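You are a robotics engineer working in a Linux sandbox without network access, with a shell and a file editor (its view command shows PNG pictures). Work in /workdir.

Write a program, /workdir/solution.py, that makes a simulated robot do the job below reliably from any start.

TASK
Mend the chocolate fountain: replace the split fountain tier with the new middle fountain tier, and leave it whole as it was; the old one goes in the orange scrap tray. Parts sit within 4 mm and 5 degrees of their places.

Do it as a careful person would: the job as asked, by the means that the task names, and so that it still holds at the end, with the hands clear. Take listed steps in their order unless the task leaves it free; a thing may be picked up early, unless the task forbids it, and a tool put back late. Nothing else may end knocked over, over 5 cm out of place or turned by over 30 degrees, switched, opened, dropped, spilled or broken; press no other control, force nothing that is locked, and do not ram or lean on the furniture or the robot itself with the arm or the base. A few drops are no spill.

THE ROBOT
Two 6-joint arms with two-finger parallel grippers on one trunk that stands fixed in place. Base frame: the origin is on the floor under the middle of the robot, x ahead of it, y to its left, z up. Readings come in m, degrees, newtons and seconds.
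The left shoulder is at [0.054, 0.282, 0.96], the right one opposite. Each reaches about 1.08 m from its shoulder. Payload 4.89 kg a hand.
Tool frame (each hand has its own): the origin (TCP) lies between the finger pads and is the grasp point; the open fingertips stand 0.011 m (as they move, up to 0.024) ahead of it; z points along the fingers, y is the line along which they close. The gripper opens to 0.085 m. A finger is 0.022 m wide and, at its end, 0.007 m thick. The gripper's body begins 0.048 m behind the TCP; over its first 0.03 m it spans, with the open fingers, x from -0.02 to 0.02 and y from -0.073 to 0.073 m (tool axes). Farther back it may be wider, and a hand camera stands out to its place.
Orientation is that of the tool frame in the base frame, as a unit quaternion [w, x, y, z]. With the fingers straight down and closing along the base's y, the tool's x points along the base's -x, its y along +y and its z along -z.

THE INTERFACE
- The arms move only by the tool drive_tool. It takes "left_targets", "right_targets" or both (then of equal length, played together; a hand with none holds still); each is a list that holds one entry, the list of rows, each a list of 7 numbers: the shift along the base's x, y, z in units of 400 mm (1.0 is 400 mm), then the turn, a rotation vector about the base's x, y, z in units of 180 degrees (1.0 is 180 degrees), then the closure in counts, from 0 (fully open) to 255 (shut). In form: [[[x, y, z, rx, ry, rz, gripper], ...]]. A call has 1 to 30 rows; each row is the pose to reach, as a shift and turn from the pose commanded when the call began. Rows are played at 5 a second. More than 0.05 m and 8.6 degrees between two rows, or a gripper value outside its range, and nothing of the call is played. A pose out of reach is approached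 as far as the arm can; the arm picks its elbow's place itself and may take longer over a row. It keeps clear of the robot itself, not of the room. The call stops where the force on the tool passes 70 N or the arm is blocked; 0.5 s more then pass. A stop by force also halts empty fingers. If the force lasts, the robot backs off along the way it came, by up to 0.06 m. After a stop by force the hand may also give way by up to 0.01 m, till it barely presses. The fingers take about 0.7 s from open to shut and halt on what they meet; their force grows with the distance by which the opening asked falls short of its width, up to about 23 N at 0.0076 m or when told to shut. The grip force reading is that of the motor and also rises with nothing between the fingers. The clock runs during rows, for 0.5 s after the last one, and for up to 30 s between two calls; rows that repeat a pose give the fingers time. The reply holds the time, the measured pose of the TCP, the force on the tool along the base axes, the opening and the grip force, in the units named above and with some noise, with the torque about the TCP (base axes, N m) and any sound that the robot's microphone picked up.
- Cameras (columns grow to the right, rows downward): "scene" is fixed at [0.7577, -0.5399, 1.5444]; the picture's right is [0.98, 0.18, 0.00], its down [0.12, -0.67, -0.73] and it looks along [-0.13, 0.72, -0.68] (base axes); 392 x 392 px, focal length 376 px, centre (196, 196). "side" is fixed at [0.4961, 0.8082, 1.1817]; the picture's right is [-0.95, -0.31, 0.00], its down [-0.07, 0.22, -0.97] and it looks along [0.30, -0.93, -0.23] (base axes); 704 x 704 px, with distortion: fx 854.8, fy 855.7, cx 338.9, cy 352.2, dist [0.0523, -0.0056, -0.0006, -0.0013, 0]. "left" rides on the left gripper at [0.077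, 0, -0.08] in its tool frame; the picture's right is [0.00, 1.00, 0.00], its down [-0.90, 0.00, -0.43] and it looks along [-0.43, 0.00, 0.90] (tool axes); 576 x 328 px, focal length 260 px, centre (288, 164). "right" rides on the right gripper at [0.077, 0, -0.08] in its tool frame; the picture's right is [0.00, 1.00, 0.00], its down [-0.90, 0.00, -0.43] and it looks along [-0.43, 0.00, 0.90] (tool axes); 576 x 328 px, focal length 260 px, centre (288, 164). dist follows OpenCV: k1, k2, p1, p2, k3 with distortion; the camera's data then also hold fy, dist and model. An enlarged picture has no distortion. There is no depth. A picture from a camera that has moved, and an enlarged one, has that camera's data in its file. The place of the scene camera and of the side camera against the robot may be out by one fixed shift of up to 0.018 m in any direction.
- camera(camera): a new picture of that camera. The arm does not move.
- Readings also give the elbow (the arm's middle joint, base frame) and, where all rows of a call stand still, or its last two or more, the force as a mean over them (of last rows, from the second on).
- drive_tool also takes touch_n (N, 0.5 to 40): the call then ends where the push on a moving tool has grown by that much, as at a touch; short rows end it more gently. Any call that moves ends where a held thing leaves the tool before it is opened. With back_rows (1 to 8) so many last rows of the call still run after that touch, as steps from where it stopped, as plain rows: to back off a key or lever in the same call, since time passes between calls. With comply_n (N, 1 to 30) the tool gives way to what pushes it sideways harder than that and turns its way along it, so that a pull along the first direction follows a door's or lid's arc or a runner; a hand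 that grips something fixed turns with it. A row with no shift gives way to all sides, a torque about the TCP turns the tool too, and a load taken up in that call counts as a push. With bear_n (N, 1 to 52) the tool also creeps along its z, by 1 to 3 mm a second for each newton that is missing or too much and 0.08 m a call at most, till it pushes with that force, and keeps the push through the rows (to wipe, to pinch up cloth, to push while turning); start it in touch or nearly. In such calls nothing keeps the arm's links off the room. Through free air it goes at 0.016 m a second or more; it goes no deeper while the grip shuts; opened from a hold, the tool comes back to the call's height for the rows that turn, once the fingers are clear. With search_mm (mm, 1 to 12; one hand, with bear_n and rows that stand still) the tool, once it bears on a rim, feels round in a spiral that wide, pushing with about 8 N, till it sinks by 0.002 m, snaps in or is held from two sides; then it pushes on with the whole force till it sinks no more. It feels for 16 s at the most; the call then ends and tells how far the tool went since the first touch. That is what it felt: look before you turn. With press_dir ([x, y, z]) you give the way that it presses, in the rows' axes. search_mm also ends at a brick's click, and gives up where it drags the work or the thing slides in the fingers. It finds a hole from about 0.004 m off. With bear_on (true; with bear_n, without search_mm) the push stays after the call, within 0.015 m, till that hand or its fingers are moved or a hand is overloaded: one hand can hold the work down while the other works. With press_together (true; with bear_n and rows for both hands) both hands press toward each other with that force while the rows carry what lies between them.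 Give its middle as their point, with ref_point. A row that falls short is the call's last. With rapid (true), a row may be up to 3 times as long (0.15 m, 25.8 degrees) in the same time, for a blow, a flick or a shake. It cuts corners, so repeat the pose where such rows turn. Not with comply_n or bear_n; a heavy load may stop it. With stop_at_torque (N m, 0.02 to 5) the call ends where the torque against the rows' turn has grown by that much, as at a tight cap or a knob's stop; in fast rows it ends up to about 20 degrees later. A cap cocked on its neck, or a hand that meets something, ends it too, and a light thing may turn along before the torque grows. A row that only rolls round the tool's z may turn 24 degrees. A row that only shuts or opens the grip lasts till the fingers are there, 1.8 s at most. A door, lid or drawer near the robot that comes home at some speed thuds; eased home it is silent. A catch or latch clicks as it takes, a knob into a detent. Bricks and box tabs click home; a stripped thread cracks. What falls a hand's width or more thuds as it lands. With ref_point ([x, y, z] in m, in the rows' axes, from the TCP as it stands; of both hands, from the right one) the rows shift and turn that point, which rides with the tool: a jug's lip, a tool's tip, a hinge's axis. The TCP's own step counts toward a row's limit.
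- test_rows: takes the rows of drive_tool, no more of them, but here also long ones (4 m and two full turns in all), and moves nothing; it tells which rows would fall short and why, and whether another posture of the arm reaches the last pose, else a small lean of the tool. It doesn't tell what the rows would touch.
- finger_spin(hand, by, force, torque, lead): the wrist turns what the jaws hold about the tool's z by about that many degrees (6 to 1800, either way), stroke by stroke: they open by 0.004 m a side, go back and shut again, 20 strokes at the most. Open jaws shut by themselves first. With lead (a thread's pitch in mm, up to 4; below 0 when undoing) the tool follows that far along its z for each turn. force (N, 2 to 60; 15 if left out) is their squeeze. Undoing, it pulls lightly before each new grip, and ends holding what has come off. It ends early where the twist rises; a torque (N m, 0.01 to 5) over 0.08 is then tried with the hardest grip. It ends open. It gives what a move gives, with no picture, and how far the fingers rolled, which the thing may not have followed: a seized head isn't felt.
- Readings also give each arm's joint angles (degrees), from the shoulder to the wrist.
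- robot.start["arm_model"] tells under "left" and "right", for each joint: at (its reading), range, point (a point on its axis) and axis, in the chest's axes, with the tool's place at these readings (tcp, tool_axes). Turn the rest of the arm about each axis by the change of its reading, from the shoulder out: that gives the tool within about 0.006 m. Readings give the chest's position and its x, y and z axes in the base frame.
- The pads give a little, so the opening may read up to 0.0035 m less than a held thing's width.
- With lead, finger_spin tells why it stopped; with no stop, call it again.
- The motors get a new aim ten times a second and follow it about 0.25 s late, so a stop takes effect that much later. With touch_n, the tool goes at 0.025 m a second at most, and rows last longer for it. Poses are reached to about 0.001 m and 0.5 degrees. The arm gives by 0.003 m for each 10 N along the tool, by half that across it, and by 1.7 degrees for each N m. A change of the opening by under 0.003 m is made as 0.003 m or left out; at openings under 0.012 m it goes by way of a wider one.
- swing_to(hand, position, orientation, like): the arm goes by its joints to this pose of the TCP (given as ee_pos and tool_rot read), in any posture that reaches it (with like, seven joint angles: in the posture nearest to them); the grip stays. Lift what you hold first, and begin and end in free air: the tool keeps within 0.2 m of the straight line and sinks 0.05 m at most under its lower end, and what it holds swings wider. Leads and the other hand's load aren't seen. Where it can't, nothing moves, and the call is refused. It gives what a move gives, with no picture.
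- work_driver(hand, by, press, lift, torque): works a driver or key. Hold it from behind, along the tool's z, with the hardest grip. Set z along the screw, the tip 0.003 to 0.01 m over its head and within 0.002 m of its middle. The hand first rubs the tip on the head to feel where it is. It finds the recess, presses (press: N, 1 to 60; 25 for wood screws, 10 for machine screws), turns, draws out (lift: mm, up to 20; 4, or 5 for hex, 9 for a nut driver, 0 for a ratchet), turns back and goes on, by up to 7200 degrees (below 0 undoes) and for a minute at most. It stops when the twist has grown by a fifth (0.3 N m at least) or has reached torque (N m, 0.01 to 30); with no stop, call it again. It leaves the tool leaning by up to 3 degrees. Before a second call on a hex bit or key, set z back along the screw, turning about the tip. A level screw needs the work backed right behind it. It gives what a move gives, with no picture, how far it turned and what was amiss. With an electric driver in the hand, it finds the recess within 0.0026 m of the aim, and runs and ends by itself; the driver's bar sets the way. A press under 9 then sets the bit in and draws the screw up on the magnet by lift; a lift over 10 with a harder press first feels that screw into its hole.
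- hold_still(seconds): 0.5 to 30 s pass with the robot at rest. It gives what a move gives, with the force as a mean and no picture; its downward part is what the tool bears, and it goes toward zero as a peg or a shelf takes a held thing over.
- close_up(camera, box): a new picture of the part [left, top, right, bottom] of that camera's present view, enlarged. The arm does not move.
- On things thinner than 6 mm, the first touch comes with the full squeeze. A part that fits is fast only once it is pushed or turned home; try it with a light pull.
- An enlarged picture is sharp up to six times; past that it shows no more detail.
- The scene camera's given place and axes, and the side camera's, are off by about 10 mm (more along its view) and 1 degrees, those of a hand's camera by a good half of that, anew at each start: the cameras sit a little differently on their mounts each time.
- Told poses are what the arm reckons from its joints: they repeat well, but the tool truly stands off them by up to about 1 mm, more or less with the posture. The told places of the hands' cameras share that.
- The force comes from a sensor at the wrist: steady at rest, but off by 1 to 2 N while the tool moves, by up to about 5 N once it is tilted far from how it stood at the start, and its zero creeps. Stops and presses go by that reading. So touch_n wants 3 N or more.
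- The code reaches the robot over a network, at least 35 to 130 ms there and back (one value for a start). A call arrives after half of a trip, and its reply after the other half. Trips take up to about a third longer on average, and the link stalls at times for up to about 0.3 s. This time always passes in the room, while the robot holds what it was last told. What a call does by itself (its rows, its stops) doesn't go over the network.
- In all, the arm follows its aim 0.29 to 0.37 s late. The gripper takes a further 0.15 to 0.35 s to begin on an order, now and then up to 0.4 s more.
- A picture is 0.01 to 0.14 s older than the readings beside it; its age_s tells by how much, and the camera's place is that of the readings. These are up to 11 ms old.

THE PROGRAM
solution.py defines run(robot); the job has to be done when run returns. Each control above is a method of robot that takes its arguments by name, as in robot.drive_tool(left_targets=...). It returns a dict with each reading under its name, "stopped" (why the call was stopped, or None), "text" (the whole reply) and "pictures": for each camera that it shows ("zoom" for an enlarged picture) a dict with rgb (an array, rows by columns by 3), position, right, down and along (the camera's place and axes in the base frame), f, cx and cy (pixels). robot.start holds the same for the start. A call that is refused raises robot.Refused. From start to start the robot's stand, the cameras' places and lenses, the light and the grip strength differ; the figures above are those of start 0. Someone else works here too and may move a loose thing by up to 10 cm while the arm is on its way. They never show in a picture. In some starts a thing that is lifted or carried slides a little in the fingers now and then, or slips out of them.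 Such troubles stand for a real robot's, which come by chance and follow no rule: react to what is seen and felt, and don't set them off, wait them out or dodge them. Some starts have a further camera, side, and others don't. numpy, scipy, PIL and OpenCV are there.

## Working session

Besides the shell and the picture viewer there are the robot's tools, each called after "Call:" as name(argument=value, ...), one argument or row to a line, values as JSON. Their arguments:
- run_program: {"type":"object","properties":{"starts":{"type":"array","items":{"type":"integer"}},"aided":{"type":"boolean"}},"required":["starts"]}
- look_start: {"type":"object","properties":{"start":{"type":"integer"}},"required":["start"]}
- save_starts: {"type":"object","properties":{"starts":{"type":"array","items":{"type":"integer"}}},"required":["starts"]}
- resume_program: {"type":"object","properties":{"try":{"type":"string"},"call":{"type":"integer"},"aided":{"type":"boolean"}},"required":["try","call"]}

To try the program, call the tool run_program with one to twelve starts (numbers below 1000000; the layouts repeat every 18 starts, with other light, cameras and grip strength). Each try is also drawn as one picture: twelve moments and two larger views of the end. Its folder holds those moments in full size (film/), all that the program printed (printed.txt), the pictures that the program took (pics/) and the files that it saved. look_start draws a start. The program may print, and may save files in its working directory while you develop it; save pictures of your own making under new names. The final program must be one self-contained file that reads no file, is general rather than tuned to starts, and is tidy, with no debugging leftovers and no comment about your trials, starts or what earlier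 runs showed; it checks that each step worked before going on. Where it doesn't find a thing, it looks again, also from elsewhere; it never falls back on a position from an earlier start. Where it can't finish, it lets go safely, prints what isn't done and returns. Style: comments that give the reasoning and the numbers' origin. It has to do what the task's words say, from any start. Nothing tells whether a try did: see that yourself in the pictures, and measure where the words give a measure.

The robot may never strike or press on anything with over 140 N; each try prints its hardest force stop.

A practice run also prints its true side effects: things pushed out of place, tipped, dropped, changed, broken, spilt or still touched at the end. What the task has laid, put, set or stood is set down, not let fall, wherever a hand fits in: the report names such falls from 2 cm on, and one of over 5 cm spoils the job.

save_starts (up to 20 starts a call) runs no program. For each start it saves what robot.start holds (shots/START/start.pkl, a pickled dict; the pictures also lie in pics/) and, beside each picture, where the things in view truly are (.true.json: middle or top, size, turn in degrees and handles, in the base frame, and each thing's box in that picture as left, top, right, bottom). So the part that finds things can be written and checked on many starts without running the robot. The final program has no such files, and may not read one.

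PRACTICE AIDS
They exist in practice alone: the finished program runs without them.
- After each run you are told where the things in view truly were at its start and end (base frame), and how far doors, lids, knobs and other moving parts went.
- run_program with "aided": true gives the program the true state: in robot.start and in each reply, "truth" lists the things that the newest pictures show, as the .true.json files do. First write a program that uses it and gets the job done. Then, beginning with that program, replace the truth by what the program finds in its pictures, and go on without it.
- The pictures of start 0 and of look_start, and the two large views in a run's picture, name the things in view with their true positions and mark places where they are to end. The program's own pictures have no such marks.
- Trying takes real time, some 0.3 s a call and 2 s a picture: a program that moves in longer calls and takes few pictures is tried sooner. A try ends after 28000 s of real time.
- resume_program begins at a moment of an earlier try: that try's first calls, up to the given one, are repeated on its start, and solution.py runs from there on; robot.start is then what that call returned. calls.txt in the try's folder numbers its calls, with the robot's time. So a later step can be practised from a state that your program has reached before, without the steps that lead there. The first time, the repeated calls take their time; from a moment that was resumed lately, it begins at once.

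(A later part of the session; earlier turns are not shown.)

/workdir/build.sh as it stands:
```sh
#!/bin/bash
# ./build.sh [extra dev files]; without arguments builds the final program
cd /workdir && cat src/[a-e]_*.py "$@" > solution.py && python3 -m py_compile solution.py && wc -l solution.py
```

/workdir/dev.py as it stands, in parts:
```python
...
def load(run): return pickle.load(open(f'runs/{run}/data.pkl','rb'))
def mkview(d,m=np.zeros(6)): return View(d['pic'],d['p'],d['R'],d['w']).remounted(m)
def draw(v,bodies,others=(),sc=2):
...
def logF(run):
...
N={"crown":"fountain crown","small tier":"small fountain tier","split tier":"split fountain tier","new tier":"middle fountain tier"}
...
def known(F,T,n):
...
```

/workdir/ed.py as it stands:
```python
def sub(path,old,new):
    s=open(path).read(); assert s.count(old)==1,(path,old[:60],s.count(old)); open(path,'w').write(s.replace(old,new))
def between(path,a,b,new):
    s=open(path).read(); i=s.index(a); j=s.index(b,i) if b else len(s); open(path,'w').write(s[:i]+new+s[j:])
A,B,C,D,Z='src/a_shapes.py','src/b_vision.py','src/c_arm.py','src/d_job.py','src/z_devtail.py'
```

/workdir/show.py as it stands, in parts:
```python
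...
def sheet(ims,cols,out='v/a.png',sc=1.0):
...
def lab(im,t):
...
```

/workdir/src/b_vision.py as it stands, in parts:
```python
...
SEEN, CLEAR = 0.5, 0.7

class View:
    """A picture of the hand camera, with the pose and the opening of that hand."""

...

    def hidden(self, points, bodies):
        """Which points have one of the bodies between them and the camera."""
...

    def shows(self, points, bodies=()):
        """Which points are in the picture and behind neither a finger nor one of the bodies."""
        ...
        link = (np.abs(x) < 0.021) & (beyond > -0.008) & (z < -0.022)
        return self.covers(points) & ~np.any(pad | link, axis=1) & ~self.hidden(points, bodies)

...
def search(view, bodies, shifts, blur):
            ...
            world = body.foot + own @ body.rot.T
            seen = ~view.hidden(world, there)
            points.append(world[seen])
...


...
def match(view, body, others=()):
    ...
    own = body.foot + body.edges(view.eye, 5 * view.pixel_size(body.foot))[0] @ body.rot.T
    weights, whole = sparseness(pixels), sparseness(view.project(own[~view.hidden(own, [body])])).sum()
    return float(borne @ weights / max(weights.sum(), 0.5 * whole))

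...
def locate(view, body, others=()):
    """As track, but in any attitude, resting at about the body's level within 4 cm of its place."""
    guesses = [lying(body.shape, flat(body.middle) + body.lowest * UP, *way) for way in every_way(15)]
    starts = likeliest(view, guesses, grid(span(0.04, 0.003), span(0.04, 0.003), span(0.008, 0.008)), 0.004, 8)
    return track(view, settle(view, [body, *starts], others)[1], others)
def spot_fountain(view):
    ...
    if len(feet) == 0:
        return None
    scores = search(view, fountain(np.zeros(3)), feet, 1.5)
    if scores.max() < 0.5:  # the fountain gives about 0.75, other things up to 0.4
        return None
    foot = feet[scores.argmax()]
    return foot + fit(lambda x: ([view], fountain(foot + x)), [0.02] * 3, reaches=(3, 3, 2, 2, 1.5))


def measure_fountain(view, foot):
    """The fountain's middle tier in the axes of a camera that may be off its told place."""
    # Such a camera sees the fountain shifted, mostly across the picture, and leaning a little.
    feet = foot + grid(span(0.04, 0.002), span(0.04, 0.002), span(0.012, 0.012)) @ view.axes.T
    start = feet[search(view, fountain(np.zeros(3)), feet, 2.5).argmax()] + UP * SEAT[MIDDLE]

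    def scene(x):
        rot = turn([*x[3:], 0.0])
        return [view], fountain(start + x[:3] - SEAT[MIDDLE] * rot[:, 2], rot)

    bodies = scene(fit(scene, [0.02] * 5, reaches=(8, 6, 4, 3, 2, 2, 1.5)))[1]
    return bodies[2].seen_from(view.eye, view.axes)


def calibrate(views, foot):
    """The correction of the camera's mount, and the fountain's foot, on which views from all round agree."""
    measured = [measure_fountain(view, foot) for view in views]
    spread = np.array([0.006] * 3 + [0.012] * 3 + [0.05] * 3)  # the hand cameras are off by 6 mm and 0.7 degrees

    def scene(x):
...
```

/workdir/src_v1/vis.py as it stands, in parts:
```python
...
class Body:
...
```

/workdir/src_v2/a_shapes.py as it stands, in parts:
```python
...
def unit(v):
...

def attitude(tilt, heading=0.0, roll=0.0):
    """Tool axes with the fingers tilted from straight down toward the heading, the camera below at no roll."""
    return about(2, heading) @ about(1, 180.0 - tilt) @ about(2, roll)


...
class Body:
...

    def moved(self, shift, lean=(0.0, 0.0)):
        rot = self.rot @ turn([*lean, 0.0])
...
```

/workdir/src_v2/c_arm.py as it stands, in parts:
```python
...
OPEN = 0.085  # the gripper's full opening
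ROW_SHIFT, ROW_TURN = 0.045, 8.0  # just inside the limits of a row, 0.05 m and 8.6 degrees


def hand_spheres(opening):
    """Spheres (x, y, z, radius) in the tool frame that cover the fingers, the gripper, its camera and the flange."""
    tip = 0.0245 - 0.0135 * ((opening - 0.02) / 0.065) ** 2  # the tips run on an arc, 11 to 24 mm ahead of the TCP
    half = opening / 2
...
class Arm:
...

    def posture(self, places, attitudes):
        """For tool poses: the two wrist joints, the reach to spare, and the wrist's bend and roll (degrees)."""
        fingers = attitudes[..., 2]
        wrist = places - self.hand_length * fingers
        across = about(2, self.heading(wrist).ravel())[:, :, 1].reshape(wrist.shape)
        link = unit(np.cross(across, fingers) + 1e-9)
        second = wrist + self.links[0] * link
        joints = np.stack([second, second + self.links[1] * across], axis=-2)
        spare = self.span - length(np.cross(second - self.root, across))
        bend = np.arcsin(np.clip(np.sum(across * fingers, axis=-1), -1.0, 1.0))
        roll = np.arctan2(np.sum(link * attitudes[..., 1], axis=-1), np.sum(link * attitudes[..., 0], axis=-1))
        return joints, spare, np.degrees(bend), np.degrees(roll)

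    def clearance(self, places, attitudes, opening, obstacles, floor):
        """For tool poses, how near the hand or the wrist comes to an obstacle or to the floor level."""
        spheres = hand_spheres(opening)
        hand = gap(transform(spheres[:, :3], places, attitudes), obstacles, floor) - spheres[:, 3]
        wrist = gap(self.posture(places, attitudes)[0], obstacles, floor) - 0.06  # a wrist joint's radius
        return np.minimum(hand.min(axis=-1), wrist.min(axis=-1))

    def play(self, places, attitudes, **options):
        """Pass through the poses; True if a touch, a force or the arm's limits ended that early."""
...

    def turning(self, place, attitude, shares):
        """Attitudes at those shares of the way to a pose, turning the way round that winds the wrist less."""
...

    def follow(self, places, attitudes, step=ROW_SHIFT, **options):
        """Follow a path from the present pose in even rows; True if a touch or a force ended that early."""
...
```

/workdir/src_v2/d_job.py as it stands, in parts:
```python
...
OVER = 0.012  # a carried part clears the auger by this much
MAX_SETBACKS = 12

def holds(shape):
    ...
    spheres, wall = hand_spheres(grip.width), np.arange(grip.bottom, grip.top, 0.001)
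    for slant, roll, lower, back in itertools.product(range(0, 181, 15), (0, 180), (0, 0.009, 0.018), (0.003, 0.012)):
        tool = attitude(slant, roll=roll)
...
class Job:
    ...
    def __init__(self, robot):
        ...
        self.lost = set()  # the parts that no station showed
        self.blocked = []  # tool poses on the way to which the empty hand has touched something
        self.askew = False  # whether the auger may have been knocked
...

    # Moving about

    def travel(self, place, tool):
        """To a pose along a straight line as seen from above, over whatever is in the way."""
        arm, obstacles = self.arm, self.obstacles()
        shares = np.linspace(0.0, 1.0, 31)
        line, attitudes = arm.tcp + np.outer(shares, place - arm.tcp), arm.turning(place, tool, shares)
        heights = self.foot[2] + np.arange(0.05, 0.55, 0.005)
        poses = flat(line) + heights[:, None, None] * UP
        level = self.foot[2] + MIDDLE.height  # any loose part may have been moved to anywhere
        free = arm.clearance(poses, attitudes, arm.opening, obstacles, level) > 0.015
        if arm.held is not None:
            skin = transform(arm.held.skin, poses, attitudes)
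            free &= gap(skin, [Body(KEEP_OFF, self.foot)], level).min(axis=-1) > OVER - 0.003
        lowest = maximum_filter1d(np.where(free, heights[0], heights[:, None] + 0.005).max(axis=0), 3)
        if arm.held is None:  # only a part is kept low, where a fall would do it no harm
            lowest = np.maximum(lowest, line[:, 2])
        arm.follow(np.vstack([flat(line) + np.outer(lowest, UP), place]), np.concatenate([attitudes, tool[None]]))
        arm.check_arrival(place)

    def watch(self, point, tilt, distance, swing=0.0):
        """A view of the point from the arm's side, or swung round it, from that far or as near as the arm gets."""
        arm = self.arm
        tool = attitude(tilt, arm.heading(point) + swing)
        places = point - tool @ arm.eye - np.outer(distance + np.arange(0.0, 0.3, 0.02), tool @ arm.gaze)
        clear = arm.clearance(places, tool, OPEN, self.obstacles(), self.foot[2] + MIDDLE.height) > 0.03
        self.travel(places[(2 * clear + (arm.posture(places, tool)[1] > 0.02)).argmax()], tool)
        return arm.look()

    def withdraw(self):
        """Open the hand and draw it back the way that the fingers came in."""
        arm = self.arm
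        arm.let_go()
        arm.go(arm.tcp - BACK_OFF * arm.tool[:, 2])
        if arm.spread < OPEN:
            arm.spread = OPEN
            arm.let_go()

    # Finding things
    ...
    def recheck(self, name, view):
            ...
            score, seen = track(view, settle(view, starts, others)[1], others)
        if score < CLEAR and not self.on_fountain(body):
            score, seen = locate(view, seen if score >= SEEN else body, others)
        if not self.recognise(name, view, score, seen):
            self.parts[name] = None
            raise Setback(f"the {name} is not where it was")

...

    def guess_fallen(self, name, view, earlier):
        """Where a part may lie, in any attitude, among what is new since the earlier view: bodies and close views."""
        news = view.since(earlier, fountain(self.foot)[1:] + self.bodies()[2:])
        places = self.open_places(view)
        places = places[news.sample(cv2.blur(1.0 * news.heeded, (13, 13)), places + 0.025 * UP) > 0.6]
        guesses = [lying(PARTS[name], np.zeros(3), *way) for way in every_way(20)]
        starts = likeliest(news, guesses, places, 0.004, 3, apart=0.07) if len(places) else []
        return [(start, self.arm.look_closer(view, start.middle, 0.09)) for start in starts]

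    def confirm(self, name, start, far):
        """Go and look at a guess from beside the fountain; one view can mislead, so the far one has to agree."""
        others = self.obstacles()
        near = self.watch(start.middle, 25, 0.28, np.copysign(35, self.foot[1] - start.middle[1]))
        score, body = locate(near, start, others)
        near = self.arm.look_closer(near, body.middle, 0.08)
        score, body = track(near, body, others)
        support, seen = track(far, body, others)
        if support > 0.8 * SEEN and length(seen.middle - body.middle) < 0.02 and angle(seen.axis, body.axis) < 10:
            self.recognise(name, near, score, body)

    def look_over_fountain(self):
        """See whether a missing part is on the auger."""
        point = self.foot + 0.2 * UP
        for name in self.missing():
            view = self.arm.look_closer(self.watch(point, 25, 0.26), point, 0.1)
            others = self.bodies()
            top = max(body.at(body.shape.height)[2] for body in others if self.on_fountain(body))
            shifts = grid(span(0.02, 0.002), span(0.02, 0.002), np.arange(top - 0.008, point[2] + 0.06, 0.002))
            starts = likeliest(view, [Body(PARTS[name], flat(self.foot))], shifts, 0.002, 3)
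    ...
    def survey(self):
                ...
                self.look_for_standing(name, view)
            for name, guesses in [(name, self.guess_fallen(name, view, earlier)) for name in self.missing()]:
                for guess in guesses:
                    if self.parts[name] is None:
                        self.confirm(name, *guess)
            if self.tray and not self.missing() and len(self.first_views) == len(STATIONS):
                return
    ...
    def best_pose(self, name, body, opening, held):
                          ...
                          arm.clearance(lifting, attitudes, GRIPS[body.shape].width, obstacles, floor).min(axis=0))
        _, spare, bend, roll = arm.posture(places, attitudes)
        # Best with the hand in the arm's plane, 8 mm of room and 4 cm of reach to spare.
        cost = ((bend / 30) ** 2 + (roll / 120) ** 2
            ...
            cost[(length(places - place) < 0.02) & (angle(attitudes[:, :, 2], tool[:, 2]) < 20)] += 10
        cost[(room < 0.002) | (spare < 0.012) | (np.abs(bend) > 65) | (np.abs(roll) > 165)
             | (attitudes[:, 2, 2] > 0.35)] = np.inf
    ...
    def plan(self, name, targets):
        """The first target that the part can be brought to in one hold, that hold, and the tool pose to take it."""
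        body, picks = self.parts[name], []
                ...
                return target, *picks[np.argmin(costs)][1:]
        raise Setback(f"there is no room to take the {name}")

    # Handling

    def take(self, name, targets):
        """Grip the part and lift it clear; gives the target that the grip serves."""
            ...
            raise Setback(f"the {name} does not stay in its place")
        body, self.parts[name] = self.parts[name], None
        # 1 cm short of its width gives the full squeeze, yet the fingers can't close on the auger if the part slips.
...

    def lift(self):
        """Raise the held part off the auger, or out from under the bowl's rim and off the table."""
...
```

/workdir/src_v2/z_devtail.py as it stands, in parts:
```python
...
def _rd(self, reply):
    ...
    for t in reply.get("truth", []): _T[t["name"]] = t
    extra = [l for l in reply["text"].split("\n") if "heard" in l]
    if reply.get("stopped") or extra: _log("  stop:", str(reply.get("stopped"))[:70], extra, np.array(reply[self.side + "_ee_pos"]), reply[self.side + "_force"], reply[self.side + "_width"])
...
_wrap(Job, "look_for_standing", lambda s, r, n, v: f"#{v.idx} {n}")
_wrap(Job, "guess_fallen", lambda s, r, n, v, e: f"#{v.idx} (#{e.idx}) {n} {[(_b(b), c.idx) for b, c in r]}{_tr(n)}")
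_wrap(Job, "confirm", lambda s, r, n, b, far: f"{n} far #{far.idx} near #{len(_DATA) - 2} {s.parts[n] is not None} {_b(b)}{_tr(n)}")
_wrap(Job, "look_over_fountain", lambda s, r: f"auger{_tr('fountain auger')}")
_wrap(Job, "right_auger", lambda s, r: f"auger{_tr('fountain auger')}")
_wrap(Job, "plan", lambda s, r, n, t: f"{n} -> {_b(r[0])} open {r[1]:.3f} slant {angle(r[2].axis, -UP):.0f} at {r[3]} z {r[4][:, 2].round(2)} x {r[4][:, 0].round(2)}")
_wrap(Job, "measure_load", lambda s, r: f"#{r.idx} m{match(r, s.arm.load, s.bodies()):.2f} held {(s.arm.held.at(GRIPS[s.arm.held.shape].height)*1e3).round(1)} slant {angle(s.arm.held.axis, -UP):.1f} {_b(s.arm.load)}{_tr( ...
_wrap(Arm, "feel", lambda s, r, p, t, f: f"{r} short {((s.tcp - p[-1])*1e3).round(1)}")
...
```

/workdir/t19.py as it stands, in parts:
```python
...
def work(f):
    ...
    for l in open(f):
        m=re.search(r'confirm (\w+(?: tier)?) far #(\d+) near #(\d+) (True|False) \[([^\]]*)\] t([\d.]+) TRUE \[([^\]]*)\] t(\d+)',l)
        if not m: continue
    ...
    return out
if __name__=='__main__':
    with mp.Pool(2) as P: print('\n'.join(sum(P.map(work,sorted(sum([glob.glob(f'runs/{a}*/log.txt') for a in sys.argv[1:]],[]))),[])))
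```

```bash
cd /workdir && cat > t20.py <<'EOF'
# false scores of locate in near views: shapes that are not there (all true parts are known obstacles, or not)
from dev import *
import multiprocessing as mp
def work(f):
    run=f.split('/')[1]; D=load(run); F=logF(run); out=[]; rng=np.random.default_rng(0)
    for l in open(f):
        m=re.search(r'confirm (\w+(?: tier)?) far #(\d+) near #(\d+)',l)
        if not m: continue
        near=mkview(D[int(m[3])],D[int(m[3])]['m']); T=D[int(m[3])]['truth']; n=m[1]
        oth=known(F,T,n); C=np.array(T[N[n]]['centre'])
        P=F+grid(span(.3,.01),span(.5,.01),[0.]); P=P[length(P-F)>.09]; P=P[near.shows(P+.025*UP,oth)&(length(near.project(P)-near.centre)<170)]
        for k in range(4):
            sh=[CROWN,SMALL,MIDDLE][rng.integers(3)]; p=P[rng.integers(len(P))]
            if sh is PARTS[n] and length(flat(p-C))<.13: continue
            s,b=locate(near,Body(sh,p),oth)
            dn=min(length(o.middle-b.middle) for o in oth if isinstance(o,Body))
            out.append((s,f"{run} #{m[3]} r{sh.radius*1e3:.0f} at {((b.middle-F)*1e3).round()} t{angle(b.axis,UP):.0f} low {(b.lowest-F[2])*1e3:.0f} to lost {length(b.middle-C)*1e3:.0f} to known {dn*1e3:.0f}"))
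    return out
if __name__=='__main__':
    with mp.Pool(2) as P: R=sum(P.map(work,sorted(sum([glob.glob(f'runs/{a}*/log.txt') for a in sys.argv[1:]],[]))),[])
    R.sort(reverse=True); print(len(R),np.percentile([r[0] for r in R],[50,75,90,100]).round(2))
    for r in R[:10]: print(f'{r[0]:.2f}',r[1])
EOF
export OMP_NUM_THREADS=1; time python3 t20.py 013 012
```

```text
55 [0.42 0.49 0.54 0.74]
0.74 013_start34 #78 r40 at [  61. -191.   43.] t163 low 12 to lost 308 to known 147
0.72 013_start34 #27 r54 at [  22. -435.   26.] t156 low -6 to lost 502 to known 270
0.60 013_start39 #36 r40 at [  63. -172.   22.] t30 low -21 to lost 41 to known 181
0.55 013_start34 #47 r54 at [ 103. -479.   52.] t27 low 4 to lost 171 to known 353
0.55 013_start40 #33 r27 at [ -46. -290.   14.] t49 low -7 to lost 102 to known 115
0.54 013_start34 #47 r40 at [-217. -174.   50.] t80 low 6 to lost 301 to known 109
0.54 013_start39 #36 r54 at [ 146. -311.   36.] t34 low -16 to lost 174 to known 284
0.54 013_start34 #90 r27 at [  -9. -216.   37.] t157 low 12 to lost 289 to known 127
0.54 013_start34 #54 r27 at [ 109. -314.   12.] t148 low -16 to lost 68 to known 251
0.52 013_start34 #45 r27 at [ 243. -446.    8.] t161 low -16 to lost 237 to known 434
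real	1m15.205s
user	2m6.548s
sys	0m4.157s
```

```bash
cd /workdir && cat > t21.py <<'EOF'
from dev import *
ims=[]
for run,i,n,sh,p in (('013_start34',78,'crown',SMALL,[61,-191]),('013_start34',27,'crown',MIDDLE,[22,-435]),('013_start39',36,'split tier',SMALL,[63,-172]),('013_start40',33,'split tier',CROWN,[-46,-290])):
    D=load(run);F=logF(run); v=mkview(D[i],D[i]['m']); oth=known(F,D[i]['truth'],n)
    s,b=locate(v,Body(sh,F+np.r_[p,0]/1e3),oth); print(s,len(v.visible_edges(b,oth)[0]))
    ims.append(lab(draw(v,[b],oth),f'{s:.2f}'))
sheet(ims,2,sc=.6)
EOF
python3 t21.py
```

```text
0.7804579950193316 64
0.7098221138157306 70
0.6046548196436885 82
0.6211838514320145 46
```

View /workdir/v/a.png

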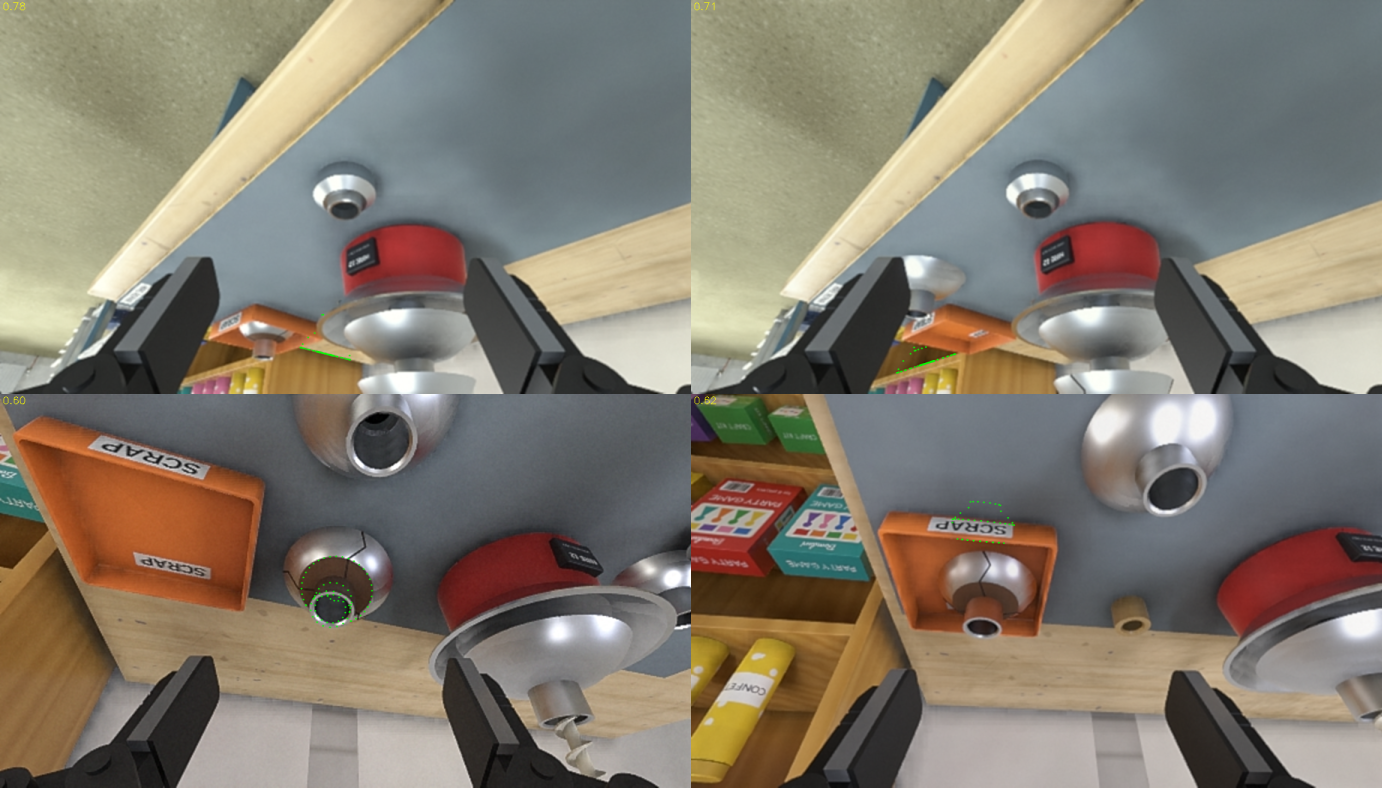

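```bash
cd /workdir && cat > e2.py <<'EOF'
from ed import *
sub(A,'''def attitude(tilt, heading=0.0, roll=0.0):
    """Tool axes with the fingers tilted from straight down toward the heading, the camera below at no roll."""
    return about(2, heading) @ about(1, 180.0 - tilt) @ about(2, roll)
''','''def attitude(tilt, heading=0.0, roll=0.0, bend=0.0):
    """Tool axes with the fingers tilted from straight down toward the heading, then bent to its left and rolled.

    The three turns are those of the wrist's joints.  At no roll the camera is below the fingers.
    """
    return about(2, heading) @ about(1, 180.0 - tilt) @ about(0, -bend) @ about(2, roll)
''')
# hidden as a free function
between(B,'    def hidden(self, points, bodies):','    def shows(','')
sub(B,'''class View:''','''def hidden(eye, points, bodies):
    """Which points have one of the bodies between them and the eye."""
    steps = np.r_[np.arange(0.001, 0.02, 0.001), np.arange(0.02, 0.06, 0.002), np.arange(0.06, 0.3, 0.005)]
    rays = unit(eye - points)
    behind = np.zeros(len(points), bool)
    for body in bodies:
        near = length(np.cross(body.middle - points, rays)) < body.extent
        behind[near] |= np.any(body.contains(points[near, None] + steps[:, None] * rays[near, None]), axis=1)
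    return behind


class View:''')
sub(B,'~self.hidden(points, bodies)','~hidden(self.eye, points, bodies)')
sub(B,'~view.hidden(world, there)','~hidden(view.eye, world, there)')
sub(B,'~view.hidden(own, [body])','~hidden(view.eye, own, [body])')
sub(B,'''within 4 cm of its place."""''','''within 6 cm of its place."""''')
sub(B,'grid(span(0.04, 0.003), span(0.04, 0.003), span(0.008, 0.008)), 0.004, 8)','grid(span(0.06, 0.004), span(0.06, 0.004), span(0.008, 0.008)), 0.004, 8)')

sub(C,'''

def hand_spheres''','''
# The places of the two wrist joints, the reach to spare, and the angles (degrees) of which attitude() makes the pose.
Posture = collections.namedtuple("Posture", "joints spare tilt heading roll bend")


def hand_spheres''')
between(C,'    def posture(','    def clearance(','''    def posture(self, places, attitudes):
        """How the arm stands at the tool poses."""
        fingers = np.broadcast_to(attitudes[..., 2], places.shape)
        wrist = places - self.hand_length * fingers
        heading = self.heading(wrist)
        ahead, across, _ = np.moveaxis(about(2, heading.ravel()), -1, 0).reshape(3, *wrist.shape)
        link = unit(np.cross(across, fingers) + 1e-9)
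        second = wrist + self.links[0] * link
        tilt = np.arctan2(np.vecdot(ahead, fingers), -fingers[..., 2])
        roll = np.arctan2(-np.vecdot(link, attitudes[..., 1]), np.vecdot(link, attitudes[..., 0]))
        bend = np.arcsin(np.clip(np.vecdot(across, fingers), -1.0, 1.0))
        return Posture(np.stack([second, second + self.links[1] * across], axis=-2),
                       self.span - length(np.cross(second - self.root, across)),
                       np.degrees(tilt), heading, np.degrees(roll), np.degrees(bend))

    def within_reach(self, places, attitudes):
        """The places, drawn in toward the arm's root where the arm would be at full stretch."""
        lacking = np.maximum(SPARE - self.posture(places, attitudes).spare, 0.0)
        return places + 1.2 * lacking[..., None] * unit(flat(self.root - places))  # the arm slopes by up to 30 degrees

''')
sub(C,'self.posture(places, attitudes)[0], obstacles','self.posture(places, attitudes).joints, obstacles')
sub(C,'''0.05 m and 8.6 degrees
''','''0.05 m and 8.6 degrees
SPARE = 0.012  # of the arm's reach is never used, since the elbow does not quite straighten
''')
between(C,'    def turning(','    def follow(','''    def turning(self, place, tool, shares):
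        """Attitudes at those shares of the way to a pose; the wrist's joints turn evenly, and so stay in range."""
        start, end = (np.array(self.posture(*pose)[2:]) for pose in ((self.tcp, self.tool), (place, tool)))
        return attitude(*(start + np.outer(shares, end - start)).T)

''')

between(D,'    def travel(','    def withdraw(','''    def travel(self, place, tool):
        """To a pose along a straight line as seen from above, over whatever is in the way."""
        arm, shares = self.arm, np.linspace(0.0, 1.0, 31)
        line, attitudes = arm.tcp + np.outer(shares, place - arm.tcp), arm.turning(place, tool, shares)
        heights = self.foot[2] + np.arange(0.05, 0.55, 0.005)
        poses = arm.within_reach(flat(line) + heights[:, None, None] * UP, attitudes)
        free = arm.clearance(poses, attitudes, arm.opening, self.obstacles(), self.level()) > 0.015
        if arm.held is not None:
            skin = transform(arm.held.skin, poses, attitudes)
            free &= gap(skin, [Body(KEEP_OFF, self.foot)], self.level()).min(axis=-1) > OVER - 0.003
        lowest = maximum_filter1d(np.where(free, heights[0], heights[:, None] + 0.005).max(axis=0), 3)
        if arm.held is None:  # only a part is kept low, where a fall would do it no harm
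            lowest = np.maximum(lowest, line[:, 2])
        path = arm.within_reach(flat(line) + np.outer(lowest, UP), attitudes)
        arm.follow(np.vstack([path, place]), np.concatenate([attitudes, tool[None]]))
        arm.check_arrival(place)

    def viewpoints(self, point, tilts, distance, swings):
        """The free tool poses that have the point in mid-picture, from that distance or farther; nearest first."""
        arm = self.arm
        distances, tilts, swings = grid(distance + np.arange(0.0, 0.2, 0.02), tilts, swings).T
        attitudes = attitude(tilts, arm.heading(point) + swings)
        places = point - attitudes @ arm.eye - distances[:, None] * (attitudes @ arm.gaze)
        free = ((arm.clearance(places, attitudes, OPEN, self.obstacles(), self.level()) > 0.03)
                & (arm.posture(places, attitudes).spare > 0.02))
        return list(zip(places[free], attitudes[free]))

    def watch(self, point, tilt, distance, swing=0.0):
        """A view of the point from the arm's side, or swung round it; a flatter view needs less reach."""
        for flatter in (0, 15, 30):
            for pose in self.viewpoints(point, [tilt + flatter], distance, [swing]):
                self.travel(*pose)
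                return self.arm.look()
        raise Setback("a place to look from is out of reach")

''')
sub(D,'''    # Moving about
''','''    def level(self):
        """The height above which the hand is clear of every loose part, wherever that may have been moved."""
        return self.foot[2] + MIDDLE.height

    # Moving about
''')
sub(D,'''        if score < CLEAR and not self.on_fountain(body):
            score, seen = locate(view, seen if score >= SEEN else body, others)
''','''        if score < CLEAR and not self.on_fountain(body):
            better, toppled = locate(view, seen if score >= SEEN else body, others)
            if better > score + 0.05:  # among so many attitudes, some always fit a little better by chance
                score, seen = better, toppled
''')
between(D,'    def guess_fallen(','    def look_over_fountain(','''    def guess_fallen(self, name, view, earlier):
        """How a part may lie, in any attitude, among what is new since the earlier view."""
        news = view.since(earlier, fountain(self.foot)[1:] + self.bodies()[2:])
        places = self.open_places(view)
        places = places[news.sample(cv2.blur(1.0 * news.heeded, (13, 13)), places + 0.025 * UP) > 0.6]
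        guesses = [lying(PARTS[name], np.zeros(3), *way) for way in every_way(20)]
        return likeliest(news, guesses, places, 0.004, 3, apart=0.07) if len(places) else []

    def confirm(self, name, body):
        """Go and look at a guess; one view can mislead, so a second from another side has to agree."""
        arm, others, gazes = self.arm, self.obstacles(), []
        for find in (locate, track):
            poses = [(place, tool) for place, tool in self.viewpoints(body.middle, (20, -5), 0.28, (0, 35, -35, 70, -70))
                     if all(angle(tool @ arm.gaze, gaze) > 22 for gaze in gazes)]
            if not poses:
                return
            self.travel(*min(poses, key=lambda pose: hidden(pose[0] + pose[1] @ arm.eye, body.skin, others).sum() // 8))
            gazes.append(arm.tool @ arm.gaze)
            view = arm.look()
            seen = find(view, body, others)[1]
            view = arm.look_closer(view, seen.middle, 0.08)
            score, seen = track(view, seen, others)
            if score < SEEN or (find is track and not seen.resembles(body, 0.008, 8)):
                return
            body = seen
        self.recognise(name, view, score, body)

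''')
sub(D,'''            for name, guesses in [(name, self.guess_fallen(name, view, earlier)) for name in self.missing()]:
                for guess in guesses:
                    if self.parts[name] is None:
                        self.confirm(name, *guess)
''','''            for name in self.missing():
                for guess in self.guess_fallen(name, view, earlier):
                    if self.parts[name] is None:
                        self.confirm(name, guess)
''')
sub(A,'''    def moved(self, shift''','''    def resembles(self, other, shift, degrees):
        """Whether the two lie alike, within that shift and that lean."""
        return length(self.middle - other.middle) < shift and angle(self.axis, other.axis) < degrees

    def moved(self, shift''')
sub(D,'''        _, spare, bend, roll = arm.posture(places, attitudes)
''','''        _, spare, _, _, roll, bend = arm.posture(places, attitudes)
''')
sub(D,'(spare < 0.012)','(spare < SPARE)')
sub(D,"(0, 0.009, 0.018), (0.003, 0.012))","(0, 0.009, 0.018), (0.003, 0.007, 0.012))")
between(D,'    def take(','        body, self.parts[name] = self.parts[name], None','''    def reach_for(self, name, held, place, tool):
        """Bring the open fingers round the part; False if it is no longer as the hold was planned for."""
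        arm, body = self.arm, self.parts[name]
        if abs(arm.opening - arm.spread) > 0.003:
            arm.let_go()
        self.travel(place - BACK_OFF * tool[:, 2], tool)
        self.recheck(name, arm.look())
        if not self.parts[name].resembles(body, 0.012, 10):
            return False
        body = self.parts[name]
        place, tool = aim(body, held, tool)
        if arm.feel([place], tool, 6):
            raise Setback(f"the hand touched something on its way to the {name}")
        self.recheck(name, arm.look())
        if self.parts[name].resembles(body, 0.004, 10):
            return True
        self.withdraw()
        return False

    def take(self, name, targets):
        """Grip the part and lift it clear; gives the target that the grip serves."""
        arm = self.arm
        for _ in range(4):
            target, arm.spread, held, place, tool = self.plan(name, targets)
            try:
                if self.reach_for(name, held, place, tool):
                    break
            except Setback:
                self.blocked.append((place, tool))
                raise
        else:
            raise Setback(f"the {name} does not stay in its place")
''')
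sub(D,"# tool poses on the way to which the empty hand has touched something","# tool poses on the way to which something went wrong")
sub(Z,'''{[(_b(b), c.idx) for b, c in r]}''','''{[_b(b) for b in r]}''')
sub(Z,'''lambda s, r, n, b, far: f"{n} far #{far.idx} near #{len(_DATA) - 2} {s.parts''','''lambda s, r, n, b: f"{n} last #{len(_DATA) - 1} {s.parts''')
sub(Z,'''if "heard" in l]''','''if "heard" in l or "out of reach" in l]''')
EOF
python3 e2.py; python3 -c "import numpy; print(numpy.__version__)"; cat > t22.py <<'EOF'
from t14 import *
j=mk(.17,[]); a=j.arm; rng=np.random.default_rng(0)
R=Rotation.random(5,rng=rng).as_matrix(); P=np.array([.7,.2,.9])+rng.normal(size=(5,3))*.05
p=a.posture(P,R); print(np.abs(attitude(*p[2:])-R).max(), a.posture(a.tcp,a.tool)[1:])
for pt in ([.892,-.34,.77],[.96,.17,.77],[1.05,-.1,.76],[.72,.3,.77]):
    print(pt,len(j.viewpoints(np.array(pt),(20,-5),.28,(0,35,-35,70,-70))))
for ah,aside,t,d,s in STATIONS: print(len(j.viewpoints(j.foot+[ah,aside,0],[t],d,[s])))
EOF
python3 t22.py
```

```text
2.3.5
1.7864092427544165e-09 (np.float64(0.1931482619896724), np.float64(0.114483078720834), np.float64(-2.549482194688082), np.float64(-2.43488575557333), np.float64(0.004982793829736473))
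[0.892, -0.34, 0.77] 4
[0.96, 0.17, 0.77] 28
[1.05, -0.1, 0.76] 5
[0.72, 0.3, 0.77] 100
10
8
10
```

```bash
cd /workdir && export OMP_NUM_THREADS=1; time python3 t15.py
```

```text
small tier [(-12, 0), (-9, 9), (0, 12), (9, 9), (12, 0), (0, -12), (-12, 30), (2, 25), (20, 30)]
   0 1        .        1        1        X        1        1        1        1       
 111 2XX1111X .XX1X.X2 X111XX2X 111XX2XX XX1XXXXX XX2XX111 11111111 11111111 XXX111XX
new tier [(-14, 0), (-10, 10), (0, 14), (10, 10), (14, 0), (0, -14), (-12, 30), (2, 25), (20, 30)]
   0 1        .        1        1        X        1        .        1        1       
 123 XX11111X ..X.1XX. 21112XXX X211XXXX XX1XXXXX XXXX112X X....X22 22112122 XXX111XX
crown [(-11, 0), (-8, 8), (0, 11), (8, 8), (11, 0), (0, -11), (-12, 30), (2, 25), (20, 30)]
   0 1        1        1        1        X        1        1        1        1       
  51 1XX111XX XX111X21 X111XX1X X11XX1XX XXXXXXXX XX1XX11X 11111111 11111111 11111111
 180 2        2        2        2        X        2        2        2        2       
real	2m38.179s
user	4m12.142s
sys	0m0.396s
```

```bash
cd /workdir && cat > e3.py <<'EOF'
from ed import *
sub(D,'''        raise Setback(f"there is no room to take the {name}")
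''','''        return None

    def plan_push(self, name):
        """The stroke of the shut fingers that takes a part farthest from the fountain and from all else.

        Gives the tool's places from above the start to the end, its attitude, and the part's shift; None if no room.
        """
        arm, body, others = self.arm, self.parts[name], self.obstacles(without=name)
        ways, tilts, swings = grid(np.arange(0, 360, 10), (0, 25, 50), (0, 30, -30, 60, -60)).T
        directions, attitudes = about(2, ways)[:, :, 0], attitude(tilts, arm.heading(body.middle) + swings)
        floor = max(self.foot[2], body.lowest)
        low = flat(body.middle) + (floor + 0.014) * UP - 0.02 * attitudes[:, :, 2]  # the tips are 20 mm ahead of it
        stroke = low + np.multiply.outer(np.linspace(-body.extent - 0.012, PUSH - body.extent / 2, 6), directions)
        coming = stroke[0] - np.multiply.outer([0.1, 0.05, 0.02, 0.0], attitudes[:, :, 2])
        room = np.minimum(arm.clearance(coming, attitudes, 0.0, [body, *others], floor).min(axis=0),
                          arm.clearance(stroke, attitudes, 0.0, others, floor).min(axis=0))
        gaps = [gap(body.skin + share * PUSH * directions[:, None], others, 0.0).min(axis=1) for share in (0, 0.3, 1)]
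        ends = body.middle + PUSH * directions
        merit = (gaps[2] + np.minimum(room, 0.008) - 0.3 * np.maximum(length(flat(ends - self.foot)) - 0.2, 0.0)
                 - 0.5 * np.abs(ends - self.foot)[:, 0])  # the table is narrow, so best along it
        merit[(room < 0.002) | (gaps[1] < np.minimum(gaps[0], 0.005) - 0.001) | (gaps[2] < 0.005)
              | (arm.posture(stroke, attitudes).spare.min(axis=0) < SPARE)] = -np.inf
        best = merit.argmax()
        if np.isinf(merit[best]):
            return None
        return [coming[0, best], stroke[0, best], stroke[-1, best]], attitudes[best], PUSH * directions[best]
''')
sub(D,'''that hold, and the tool pose to take it."""''','''that hold and the tool pose for it, or None."""''')
sub(D,'''MAX_SETBACKS = 12''','''PUSH = 0.07  # a part is pushed this far; from the fountain's side, that takes it out from under the bowl
MAX_SETBACKS = 12''')
sub(D,'''            target, arm.spread, held, place, tool = self.plan(name, targets)
''','''            plan = self.plan(name, targets)
            if plan is None:
                self.push_clear(name)
                raise Setback(f"there was no room to grip the {name}")
            target, arm.spread, held, place, tool = plan
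''')
sub(D,'''    def lift(self):''','''    def push_clear(self, name):
        """Push a loose part to where it may be gripped, and see how it lies then."""
        arm, body, push = self.arm, self.parts[name], self.plan_push(name)
        if push is None or self.on_fountain(body):
            return
        (above, start, end), tool, shift = push
        arm.set_opening(0.0)
        self.travel(above, tool)
        self.parts[name] = None
        if not arm.feel([start], tool, 4):
            arm.feel([end], tool, 6)  # a part slides under 2 N
            arm.go(start)
        arm.go(above)
        arm.spread = OPEN
        arm.let_go()
        self.confirm(name, body.moved(shift / 2))

    def lift(self):''')
sub(Z,'''lambda s, r, n, t: f"{n} -> {_b(r[0])}''','''lambda s, r, n, t: f"{n} NONE" if r is None else f"{n} -> {_b(r[0])}''')
sub(Z,'''_wrap(Job, "measure_load"''','''_wrap(Job, "plan_push", lambda s, r, n: f"nudge {n} {r and (r[2].round(3), r[1][:, 2].round(2))}")
_wrap(Job, "measure_load"''')
EOF
python3 e3.py; cat > t15.py <<'EOF'
from t14 import *
STATE={'crown':['new tier','small tier'],'small tier':['new tier'],'new tier':[],'split tier':[]}
def chain(a):
    name,off,tilt,hd=a; j=mk(.17,STATE[name]); sh=PARTS[name]
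    j.parts[name]=lying(sh,j.foot+off,tilt,hd)
    b=j.parts[name]; pushes=0
    for o in j.bodies(without=name):
        if o.contains(b.foot+sh.skin@b.rot.T).any(): return '.'
    for k in range(1,7):
        r=j.plan(name,j.targets(name))
        if r is None:
            p=j.plan_push(name)
            if p is None: return 'X' if k==1 else 'x'
            j.parts[name]=j.parts[name].moved(p[2]); pushes+=1; continue
        t=r[0]
        if pushes: return 'pqrstu'[pushes-1]
        if j.on_fountain(t) or (name=='split tier' and j.tray.holds(t)): return str(k)
        if abs(angle(t.axis,UP)-80)<1: t=lying(sh,flat(t.middle)+j.foot*UP,51,np.degrees(np.arctan2(t.axis[1],t.axis[0])))
        j.parts[name]=t
    return 'L'
if __name__=='__main__':
  with mp.Pool(2) as P:
    for name,tilts,r in (('small tier',(0,111),.125),('new tier',(0,123),.14),('crown',(0,51,180),.108)):
        if len(sys.argv)>1 and name[0] not in sys.argv[1]: continue
        offs=[np.array([r*np.cos(a),r*np.sin(a),0]) for a in np.radians([180,135,90,45,0,-90])]+[np.array(o) for o in ([-.12,.3,0],[.02,.25,0],[.2,.3,-.009])]
        print(name,[tuple((o[:2]*100).round().astype(int).tolist()) for o in offs])
        for tilt in tilts:
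            H=range(0,360,45) if 0<tilt<180 else [0]
            print(f'{tilt:4d}',' '.join(''.join(P.map(chain,[(name,o,tilt,h) for h in H])).ljust(8) for o in offs),flush=True)
EOF
export OMP_NUM_THREADS=1; time python3 t15.py
```

```text
small tier [(-12, 0), (-9, 9), (0, 12), (9, 9), (12, 0), (0, -12), (-12, 30), (2, 25), (20, 30)]
   0 1        .        1        1        X        1        1        1        1       
 111 2pp1111p .pp1p.p2 p111pp2p 111pp2pp XX1XXXXX xx2pp111 11111111 11111111 qpp111pp
new tier [(-14, 0), (-10, 10), (0, 14), (10, 10), (14, 0), (0, -14), (-12, 30), (2, 25), (20, 30)]
   0 1        .        1        1        X        1        .        1        1       
 123 pp11111p ..X.1XX. 21112ppq x211ppxx XX1XXXXX xxpx112x p....p22 22112122 sqp111pr
crown [(-11, 0), (-8, 8), (0, 11), (8, 8), (11, 0), (0, -11), (-12, 30), (2, 25), (20, 30)]
   0 1        1        1        1        X        1        1        1        1       
  51 1pp111pp pp111p21 p111pp1p p11pp1pp XXXXXXXX pp1pp11p 11111111 11111111 11111111
 180 2        2        2        2        X        2        2        2        2       
real	3m5.478s
user	5m4.546s
sys	0m0.319s
```

```bash
cd /workdir && ./build.sh src/y_drop.py src/z_devtail.py
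```

```text
1423 solution.py
```

Call:
run_program(
  starts=[35,36,40,42,43,44,45,46],
  aided=true,
)

```text
start 35: the program ran to its end; ended at 268 s after 163 calls; force stops 0; side effects: none; picture: runs/017_start35/film.png
truly, at the start (base frame, m): large fountain tier middle [0.84, 0.17, 0.868], turned -90.0 degrees; middle fountain tier middle [0.725, -0.03, 0.776], turned -90.0 degrees; small fountain tier middle [0.84, 0.17, 0.96], turned -90.0 degrees; fountain auger middle [0.84, 0.17, 0.911], turned -90.0 degrees; fountain crown middle [0.84, 0.17, 0.995], turned -90.0 degrees; split fountain tier middle [0.84, 0.17, 0.914], turned -90.0 degrees; orange scrap tray top [0.875, -0.165, 0.753], turned -90.0 degrees
truly, at the end (base frame, m): large fountain tier middle [0.84, 0.17, 0.868], turned -90.0 degrees; middle fountain tier middle [0.84, 0.17, 0.914], turned -81.0 degrees; small fountain tier middle [0.841, 0.17, 0.96], turned -89.0 degrees; fountain auger middle [0.84, 0.17, 0.911], turned -91.0 degrees; fountain crown middle [0.841, 0.17, 0.995], turned -86.0 degrees; split fountain tier middle [0.875, -0.166, 0.78], turned -110.0 degrees; orange scrap tray top [0.875, -0.165, 0.753], turned -90.0 degrees; chocolate fountain base middle [0.84, 0.17, 0.799], turned -90.0 degrees; fountain kit board middle [0.8, 0.17, 0.759], turned -90.0 degrees
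The fountain is whole and the split tier is in the tray.
t 267.9 pics 56

start 36: the program ran to its end; ended at 499 s after 264 calls; force stops 0; side effects: wk tier small was dropped, not set down; wk tier middle was dropped, not set down; picture: runs/017_start36/film.png
truly, at the start (base frame, m): large fountain tier middle [0.84, 0.22, 0.868], turned -90.0 degrees; middle fountain tier middle [0.725, 0.02, 0.776], turned -90.0 degrees; small fountain tier middle [0.84, 0.22, 0.96], turned -90.0 degrees; fountain auger middle [0.84, 0.22, 0.911], turned -90.0 degrees; fountain crown middle [0.84, 0.22, 0.995], turned -90.0 degrees; split fountain tier middle [0.84, 0.22, 0.914], turned -90.0 degrees; orange scrap tray top [0.875, -0.115, 0.753], turned -90.0 degrees
truly, at the end (base frame, m): large fountain tier middle [0.841, 0.221, 0.868], turned -91.0 degrees; middle fountain tier middle [0.72, 0.173, 0.779], turned 81.0 degrees; small fountain tier middle [0.78, 0.37, 0.776], turned -71.0 degrees; fountain auger middle [0.841, 0.222, 0.911], turned -97.0 degrees; fountain crown middle [0.72, 0.345, 0.765], turned -74.0 degrees; split fountain tier middle [0.874, -0.117, 0.78], turned -105.0 degrees; orange scrap tray top [0.875, -0.115, 0.753], turned -90.0 degrees; chocolate fountain base middle [0.84, 0.22, 0.799], turned -90.0 degrees; fountain kit board middle [0.8, 0.22, 0.759], turned -90.0 degrees; scrap tray middle [0.875, -0.115, 0.763], turned -90.0 degrees
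Stopping: too many steps have failed.
Not done: the new tier is not on its seat; the small tier is not on its seat; the crown is not on its seat.
t 499.4 pics 72

start 40: the program ran to its end; ended at 210 s after 136 calls; force stops 0; side effects: none; picture: runs/017_start40/film.png
truly, at the start (base frame, m): large fountain tier middle [0.84, 0.12, 0.868], turned -90.0 degrees; middle fountain tier middle [0.725, -0.08, 0.776], turned -90.0 degrees; small fountain tier middle [0.84, 0.12, 0.96], turned -90.0 degrees; fountain auger middle [0.84, 0.12, 0.911], turned -90.0 degrees; fountain crown middle [0.84, 0.12, 0.995], turned -90.0 degrees; split fountain tier middle [0.84, 0.12, 0.914], turned -90.0 degrees; orange scrap tray top [0.875, -0.215, 0.753], turned -90.0 degrees
truly, at the end (base frame, m): large fountain tier middle [0.84, 0.12, 0.868], turned -90.0 degrees; middle fountain tier middle [0.84, 0.12, 0.914], turned -90.0 degrees; small fountain tier middle [0.84, 0.12, 0.96], turned -89.0 degrees; fountain auger middle [0.84, 0.12, 0.911], turned -90.0 degrees; fountain crown middle [0.84, 0.12, 0.995], turned -97.0 degrees; split fountain tier middle [0.892, -0.214, 0.78], turned -91.0 degrees; orange scrap tray top [0.875, -0.215, 0.753], turned -90.0 degrees; chocolate fountain base middle [0.84, 0.12, 0.799], turned -90.0 degrees; fountain kit board middle [0.8, 0.12, 0.759], turned -90.0 degrees
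The fountain is whole and the split tier is in the tray.
t 209.5 pics 53

start 42: the program ran to its end; ended at 279 s after 197 calls; force stops 0; side effects: none; picture: runs/017_start42/film.png
truly, at the start (base frame, m): large fountain tier middle [0.84, 0.22, 0.868], turned -90.0 degrees; middle fountain tier middle [0.725, 0.02, 0.776], turned -90.0 degrees; small fountain tier middle [0.84, 0.22, 0.96], turned -90.0 degrees; fountain auger middle [0.84, 0.22, 0.911], turned -90.0 degrees; fountain crown middle [0.84, 0.22, 0.995], turned -90.0 degrees; split fountain tier middle [0.84, 0.22, 0.914], turned -90.0 degrees; orange scrap tray top [0.875, -0.115, 0.753], turned -90.0 degrees
truly, at the end (base frame, m): large fountain tier middle [0.84, 0.22, 0.868], turned -90.0 degrees; middle fountain tier middle [0.84, 0.22, 0.914], turned -77.0 degrees; small fountain tier middle [0.839, 0.22, 0.96], turned -90.0 degrees; fountain auger middle [0.839, 0.219, 0.911], turned -94.0 degrees; fountain crown middle [0.839, 0.219, 0.995], turned -89.0 degrees; split fountain tier middle [0.876, -0.116, 0.78], turned -105.0 degrees; orange scrap tray top [0.875, -0.115, 0.753], turned -90.0 degrees; chocolate fountain base middle [0.84, 0.22, 0.799], turned -90.0 degrees; fountain kit board middle [0.8, 0.22, 0.759], turned -90.0 degrees
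The fountain is whole and the split tier is in the tray.
t 279.0 pics 70

start 43: the program ran to its end; ended at 264 s after 169 calls; force stops 0; side effects: none; picture: runs/017_start43/film.png
truly, at the start (base frame, m): large fountain tier middle [0.84, 0.12, 0.868], turned -90.0 degrees; middle fountain tier middle [0.725, -0.08, 0.776], turned -90.0 degrees; small fountain tier middle [0.84, 0.12, 0.96], turned -90.0 degrees; fountain auger middle [0.84, 0.12, 0.911], turned -90.0 degrees; fountain crown middle [0.84, 0.12, 0.995], turned -90.0 degrees; split fountain tier middle [0.84, 0.12, 0.914], turned -90.0 degrees; orange scrap tray top [0.875, -0.215, 0.753], turned -90.0 degrees
truly, at the end (base frame, m): large fountain tier middle [0.84, 0.12, 0.868], turned -90.0 degrees; middle fountain tier middle [0.839, 0.12, 0.914], turned -75.0 degrees; small fountain tier middle [0.84, 0.12, 0.96], turned -89.0 degrees; fountain auger middle [0.84, 0.12, 0.911], turned -90.0 degrees; fountain crown middle [0.84, 0.12, 0.995], turned -111.0 degrees; split fountain tier middle [0.876, -0.216, 0.78], turned -103.0 degrees; orange scrap tray top [0.875, -0.215, 0.753], turned -90.0 degrees; chocolate fountain base middle [0.84, 0.12, 0.799], turned -90.0 degrees; fountain kit board middle [0.8, 0.12, 0.759], turned -90.0 degrees
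The fountain is whole and the split tier is in the tray.
t 263.6 pics 69

start 44: the program ran to its end; ended at 266 s after 161 calls; force stops 0; side effects: none; picture: runs/017_start44/film.png
truly, at the start (base frame, m): large fountain tier middle [0.84, 0.17, 0.868], turned -90.0 degrees; middle fountain tier middle [0.725, -0.03, 0.776], turned -90.0 degrees; small fountain tier middle [0.84, 0.17, 0.96], turned -90.0 degrees; fountain auger middle [0.84, 0.17, 0.911], turned -90.0 degrees; fountain crown middle [0.84, 0.17, 0.995], turned -90.0 degrees; split fountain tier middle [0.84, 0.17, 0.914], turned -90.0 degrees; orange scrap tray top [0.875, -0.165, 0.753], turned -90.0 degrees
truly, at the end (base frame, m): large fountain tier middle [0.84, 0.17, 0.868], turned -90.0 degrees; middle fountain tier middle [0.84, 0.17, 0.914], turned -78.0 degrees; small fountain tier middle [0.84, 0.17, 0.96], turned -87.0 degrees; fountain auger middle [0.84, 0.17, 0.911], turned -90.0 degrees; fountain crown middle [0.84, 0.17, 0.995], turned -88.0 degrees; split fountain tier middle [0.878, -0.164, 0.78], turned -109.0 degrees; orange scrap tray top [0.875, -0.165, 0.753], turned -90.0 degrees; chocolate fountain base middle [0.84, 0.17, 0.799], turned -90.0 degrees; fountain kit board middle [0.8, 0.17, 0.759], turned -90.0 degrees
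The fountain is whole and the split tier is in the tray.
t 266.1 pics 56

start 45: the program ran to its end; ended at 1637 s after 838 calls; force stops 0; side effects: wk crown on the floor; picture: runs/017_start45/film.png
truly, at the start (base frame, m): large fountain tier middle [0.84, 0.22, 0.868], turned -90.0 degrees; middle fountain tier middle [0.725, 0.02, 0.776], turned -90.0 degrees; small fountain tier middle [0.84, 0.22, 0.96], turned -90.0 degrees; fountain auger middle [0.84, 0.22, 0.911], turned -90.0 degrees; fountain crown middle [0.84, 0.22, 0.995], turned -90.0 degrees; split fountain tier middle [0.84, 0.22, 0.914], turned -90.0 degrees; orange scrap tray top [0.875, -0.115, 0.753], turned -90.0 degrees
truly, at the end (base frame, m): large fountain tier middle [0.84, 0.22, 0.868], turned -91.0 degrees; middle fountain tier middle [0.84, 0.22, 0.914], turned -79.0 degrees; small fountain tier middle [0.84, 0.22, 0.96], turned -80.0 degrees; fountain auger middle [0.841, 0.221, 0.911], turned -98.0 degrees; fountain crown middle [0.152, 0.606, 0.02], turned -129.0 degrees; split fountain tier middle [0.874, -0.118, 0.783], turned 0.0 degrees; orange scrap tray top [0.875, -0.113, 0.753], turned -90.0 degrees; chocolate fountain base middle [0.84, 0.22, 0.799], turned -90.0 degrees; fountain kit board middle [0.8, 0.22, 0.759], turned -90.0 degrees
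Not done: the crown is not on its seat.
t 1637.3 pics 514

start 46: the program ran to its end; ended at 364 s after 228 calls; force stops 0; side effects: none; picture: runs/017_start46/film.png
truly, at the start (base frame, m): large fountain tier middle [0.84, 0.12, 0.868], turned -90.0 degrees; middle fountain tier middle [0.725, -0.08, 0.776], turned -90.0 degrees; small fountain tier middle [0.84, 0.12, 0.96], turned -90.0 degrees; fountain auger middle [0.84, 0.12, 0.911], turned -90.0 degrees; fountain crown middle [0.84, 0.12, 0.995], turned -90.0 degrees; split fountain tier middle [0.84, 0.12, 0.914], turned -90.0 degrees; orange scrap tray top [0.875, -0.215, 0.753], turned -90.0 degrees
truly, at the end (base frame, m): large fountain tier middle [0.84, 0.119, 0.868], turned -89.0 degrees; middle fountain tier middle [0.84, 0.12, 0.914], turned 148.0 degrees; small fountain tier middle [0.841, 0.12, 0.96], turned -88.0 degrees; fountain auger middle [0.84, 0.119, 0.911], turned -91.0 degrees; fountain crown middle [0.84, 0.12, 0.995], turned -89.0 degrees; split fountain tier middle [0.876, -0.217, 0.78], turned -109.0 degrees; orange scrap tray top [0.875, -0.216, 0.753], turned -89.0 degrees; chocolate fountain base middle [0.84, 0.12, 0.799], turned -90.0 degrees; fountain kit board middle [0.8, 0.12, 0.759], turned -90.0 degrees
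The fountain is whole and the split tier is in the tray.
t 363.6 pics 76
```

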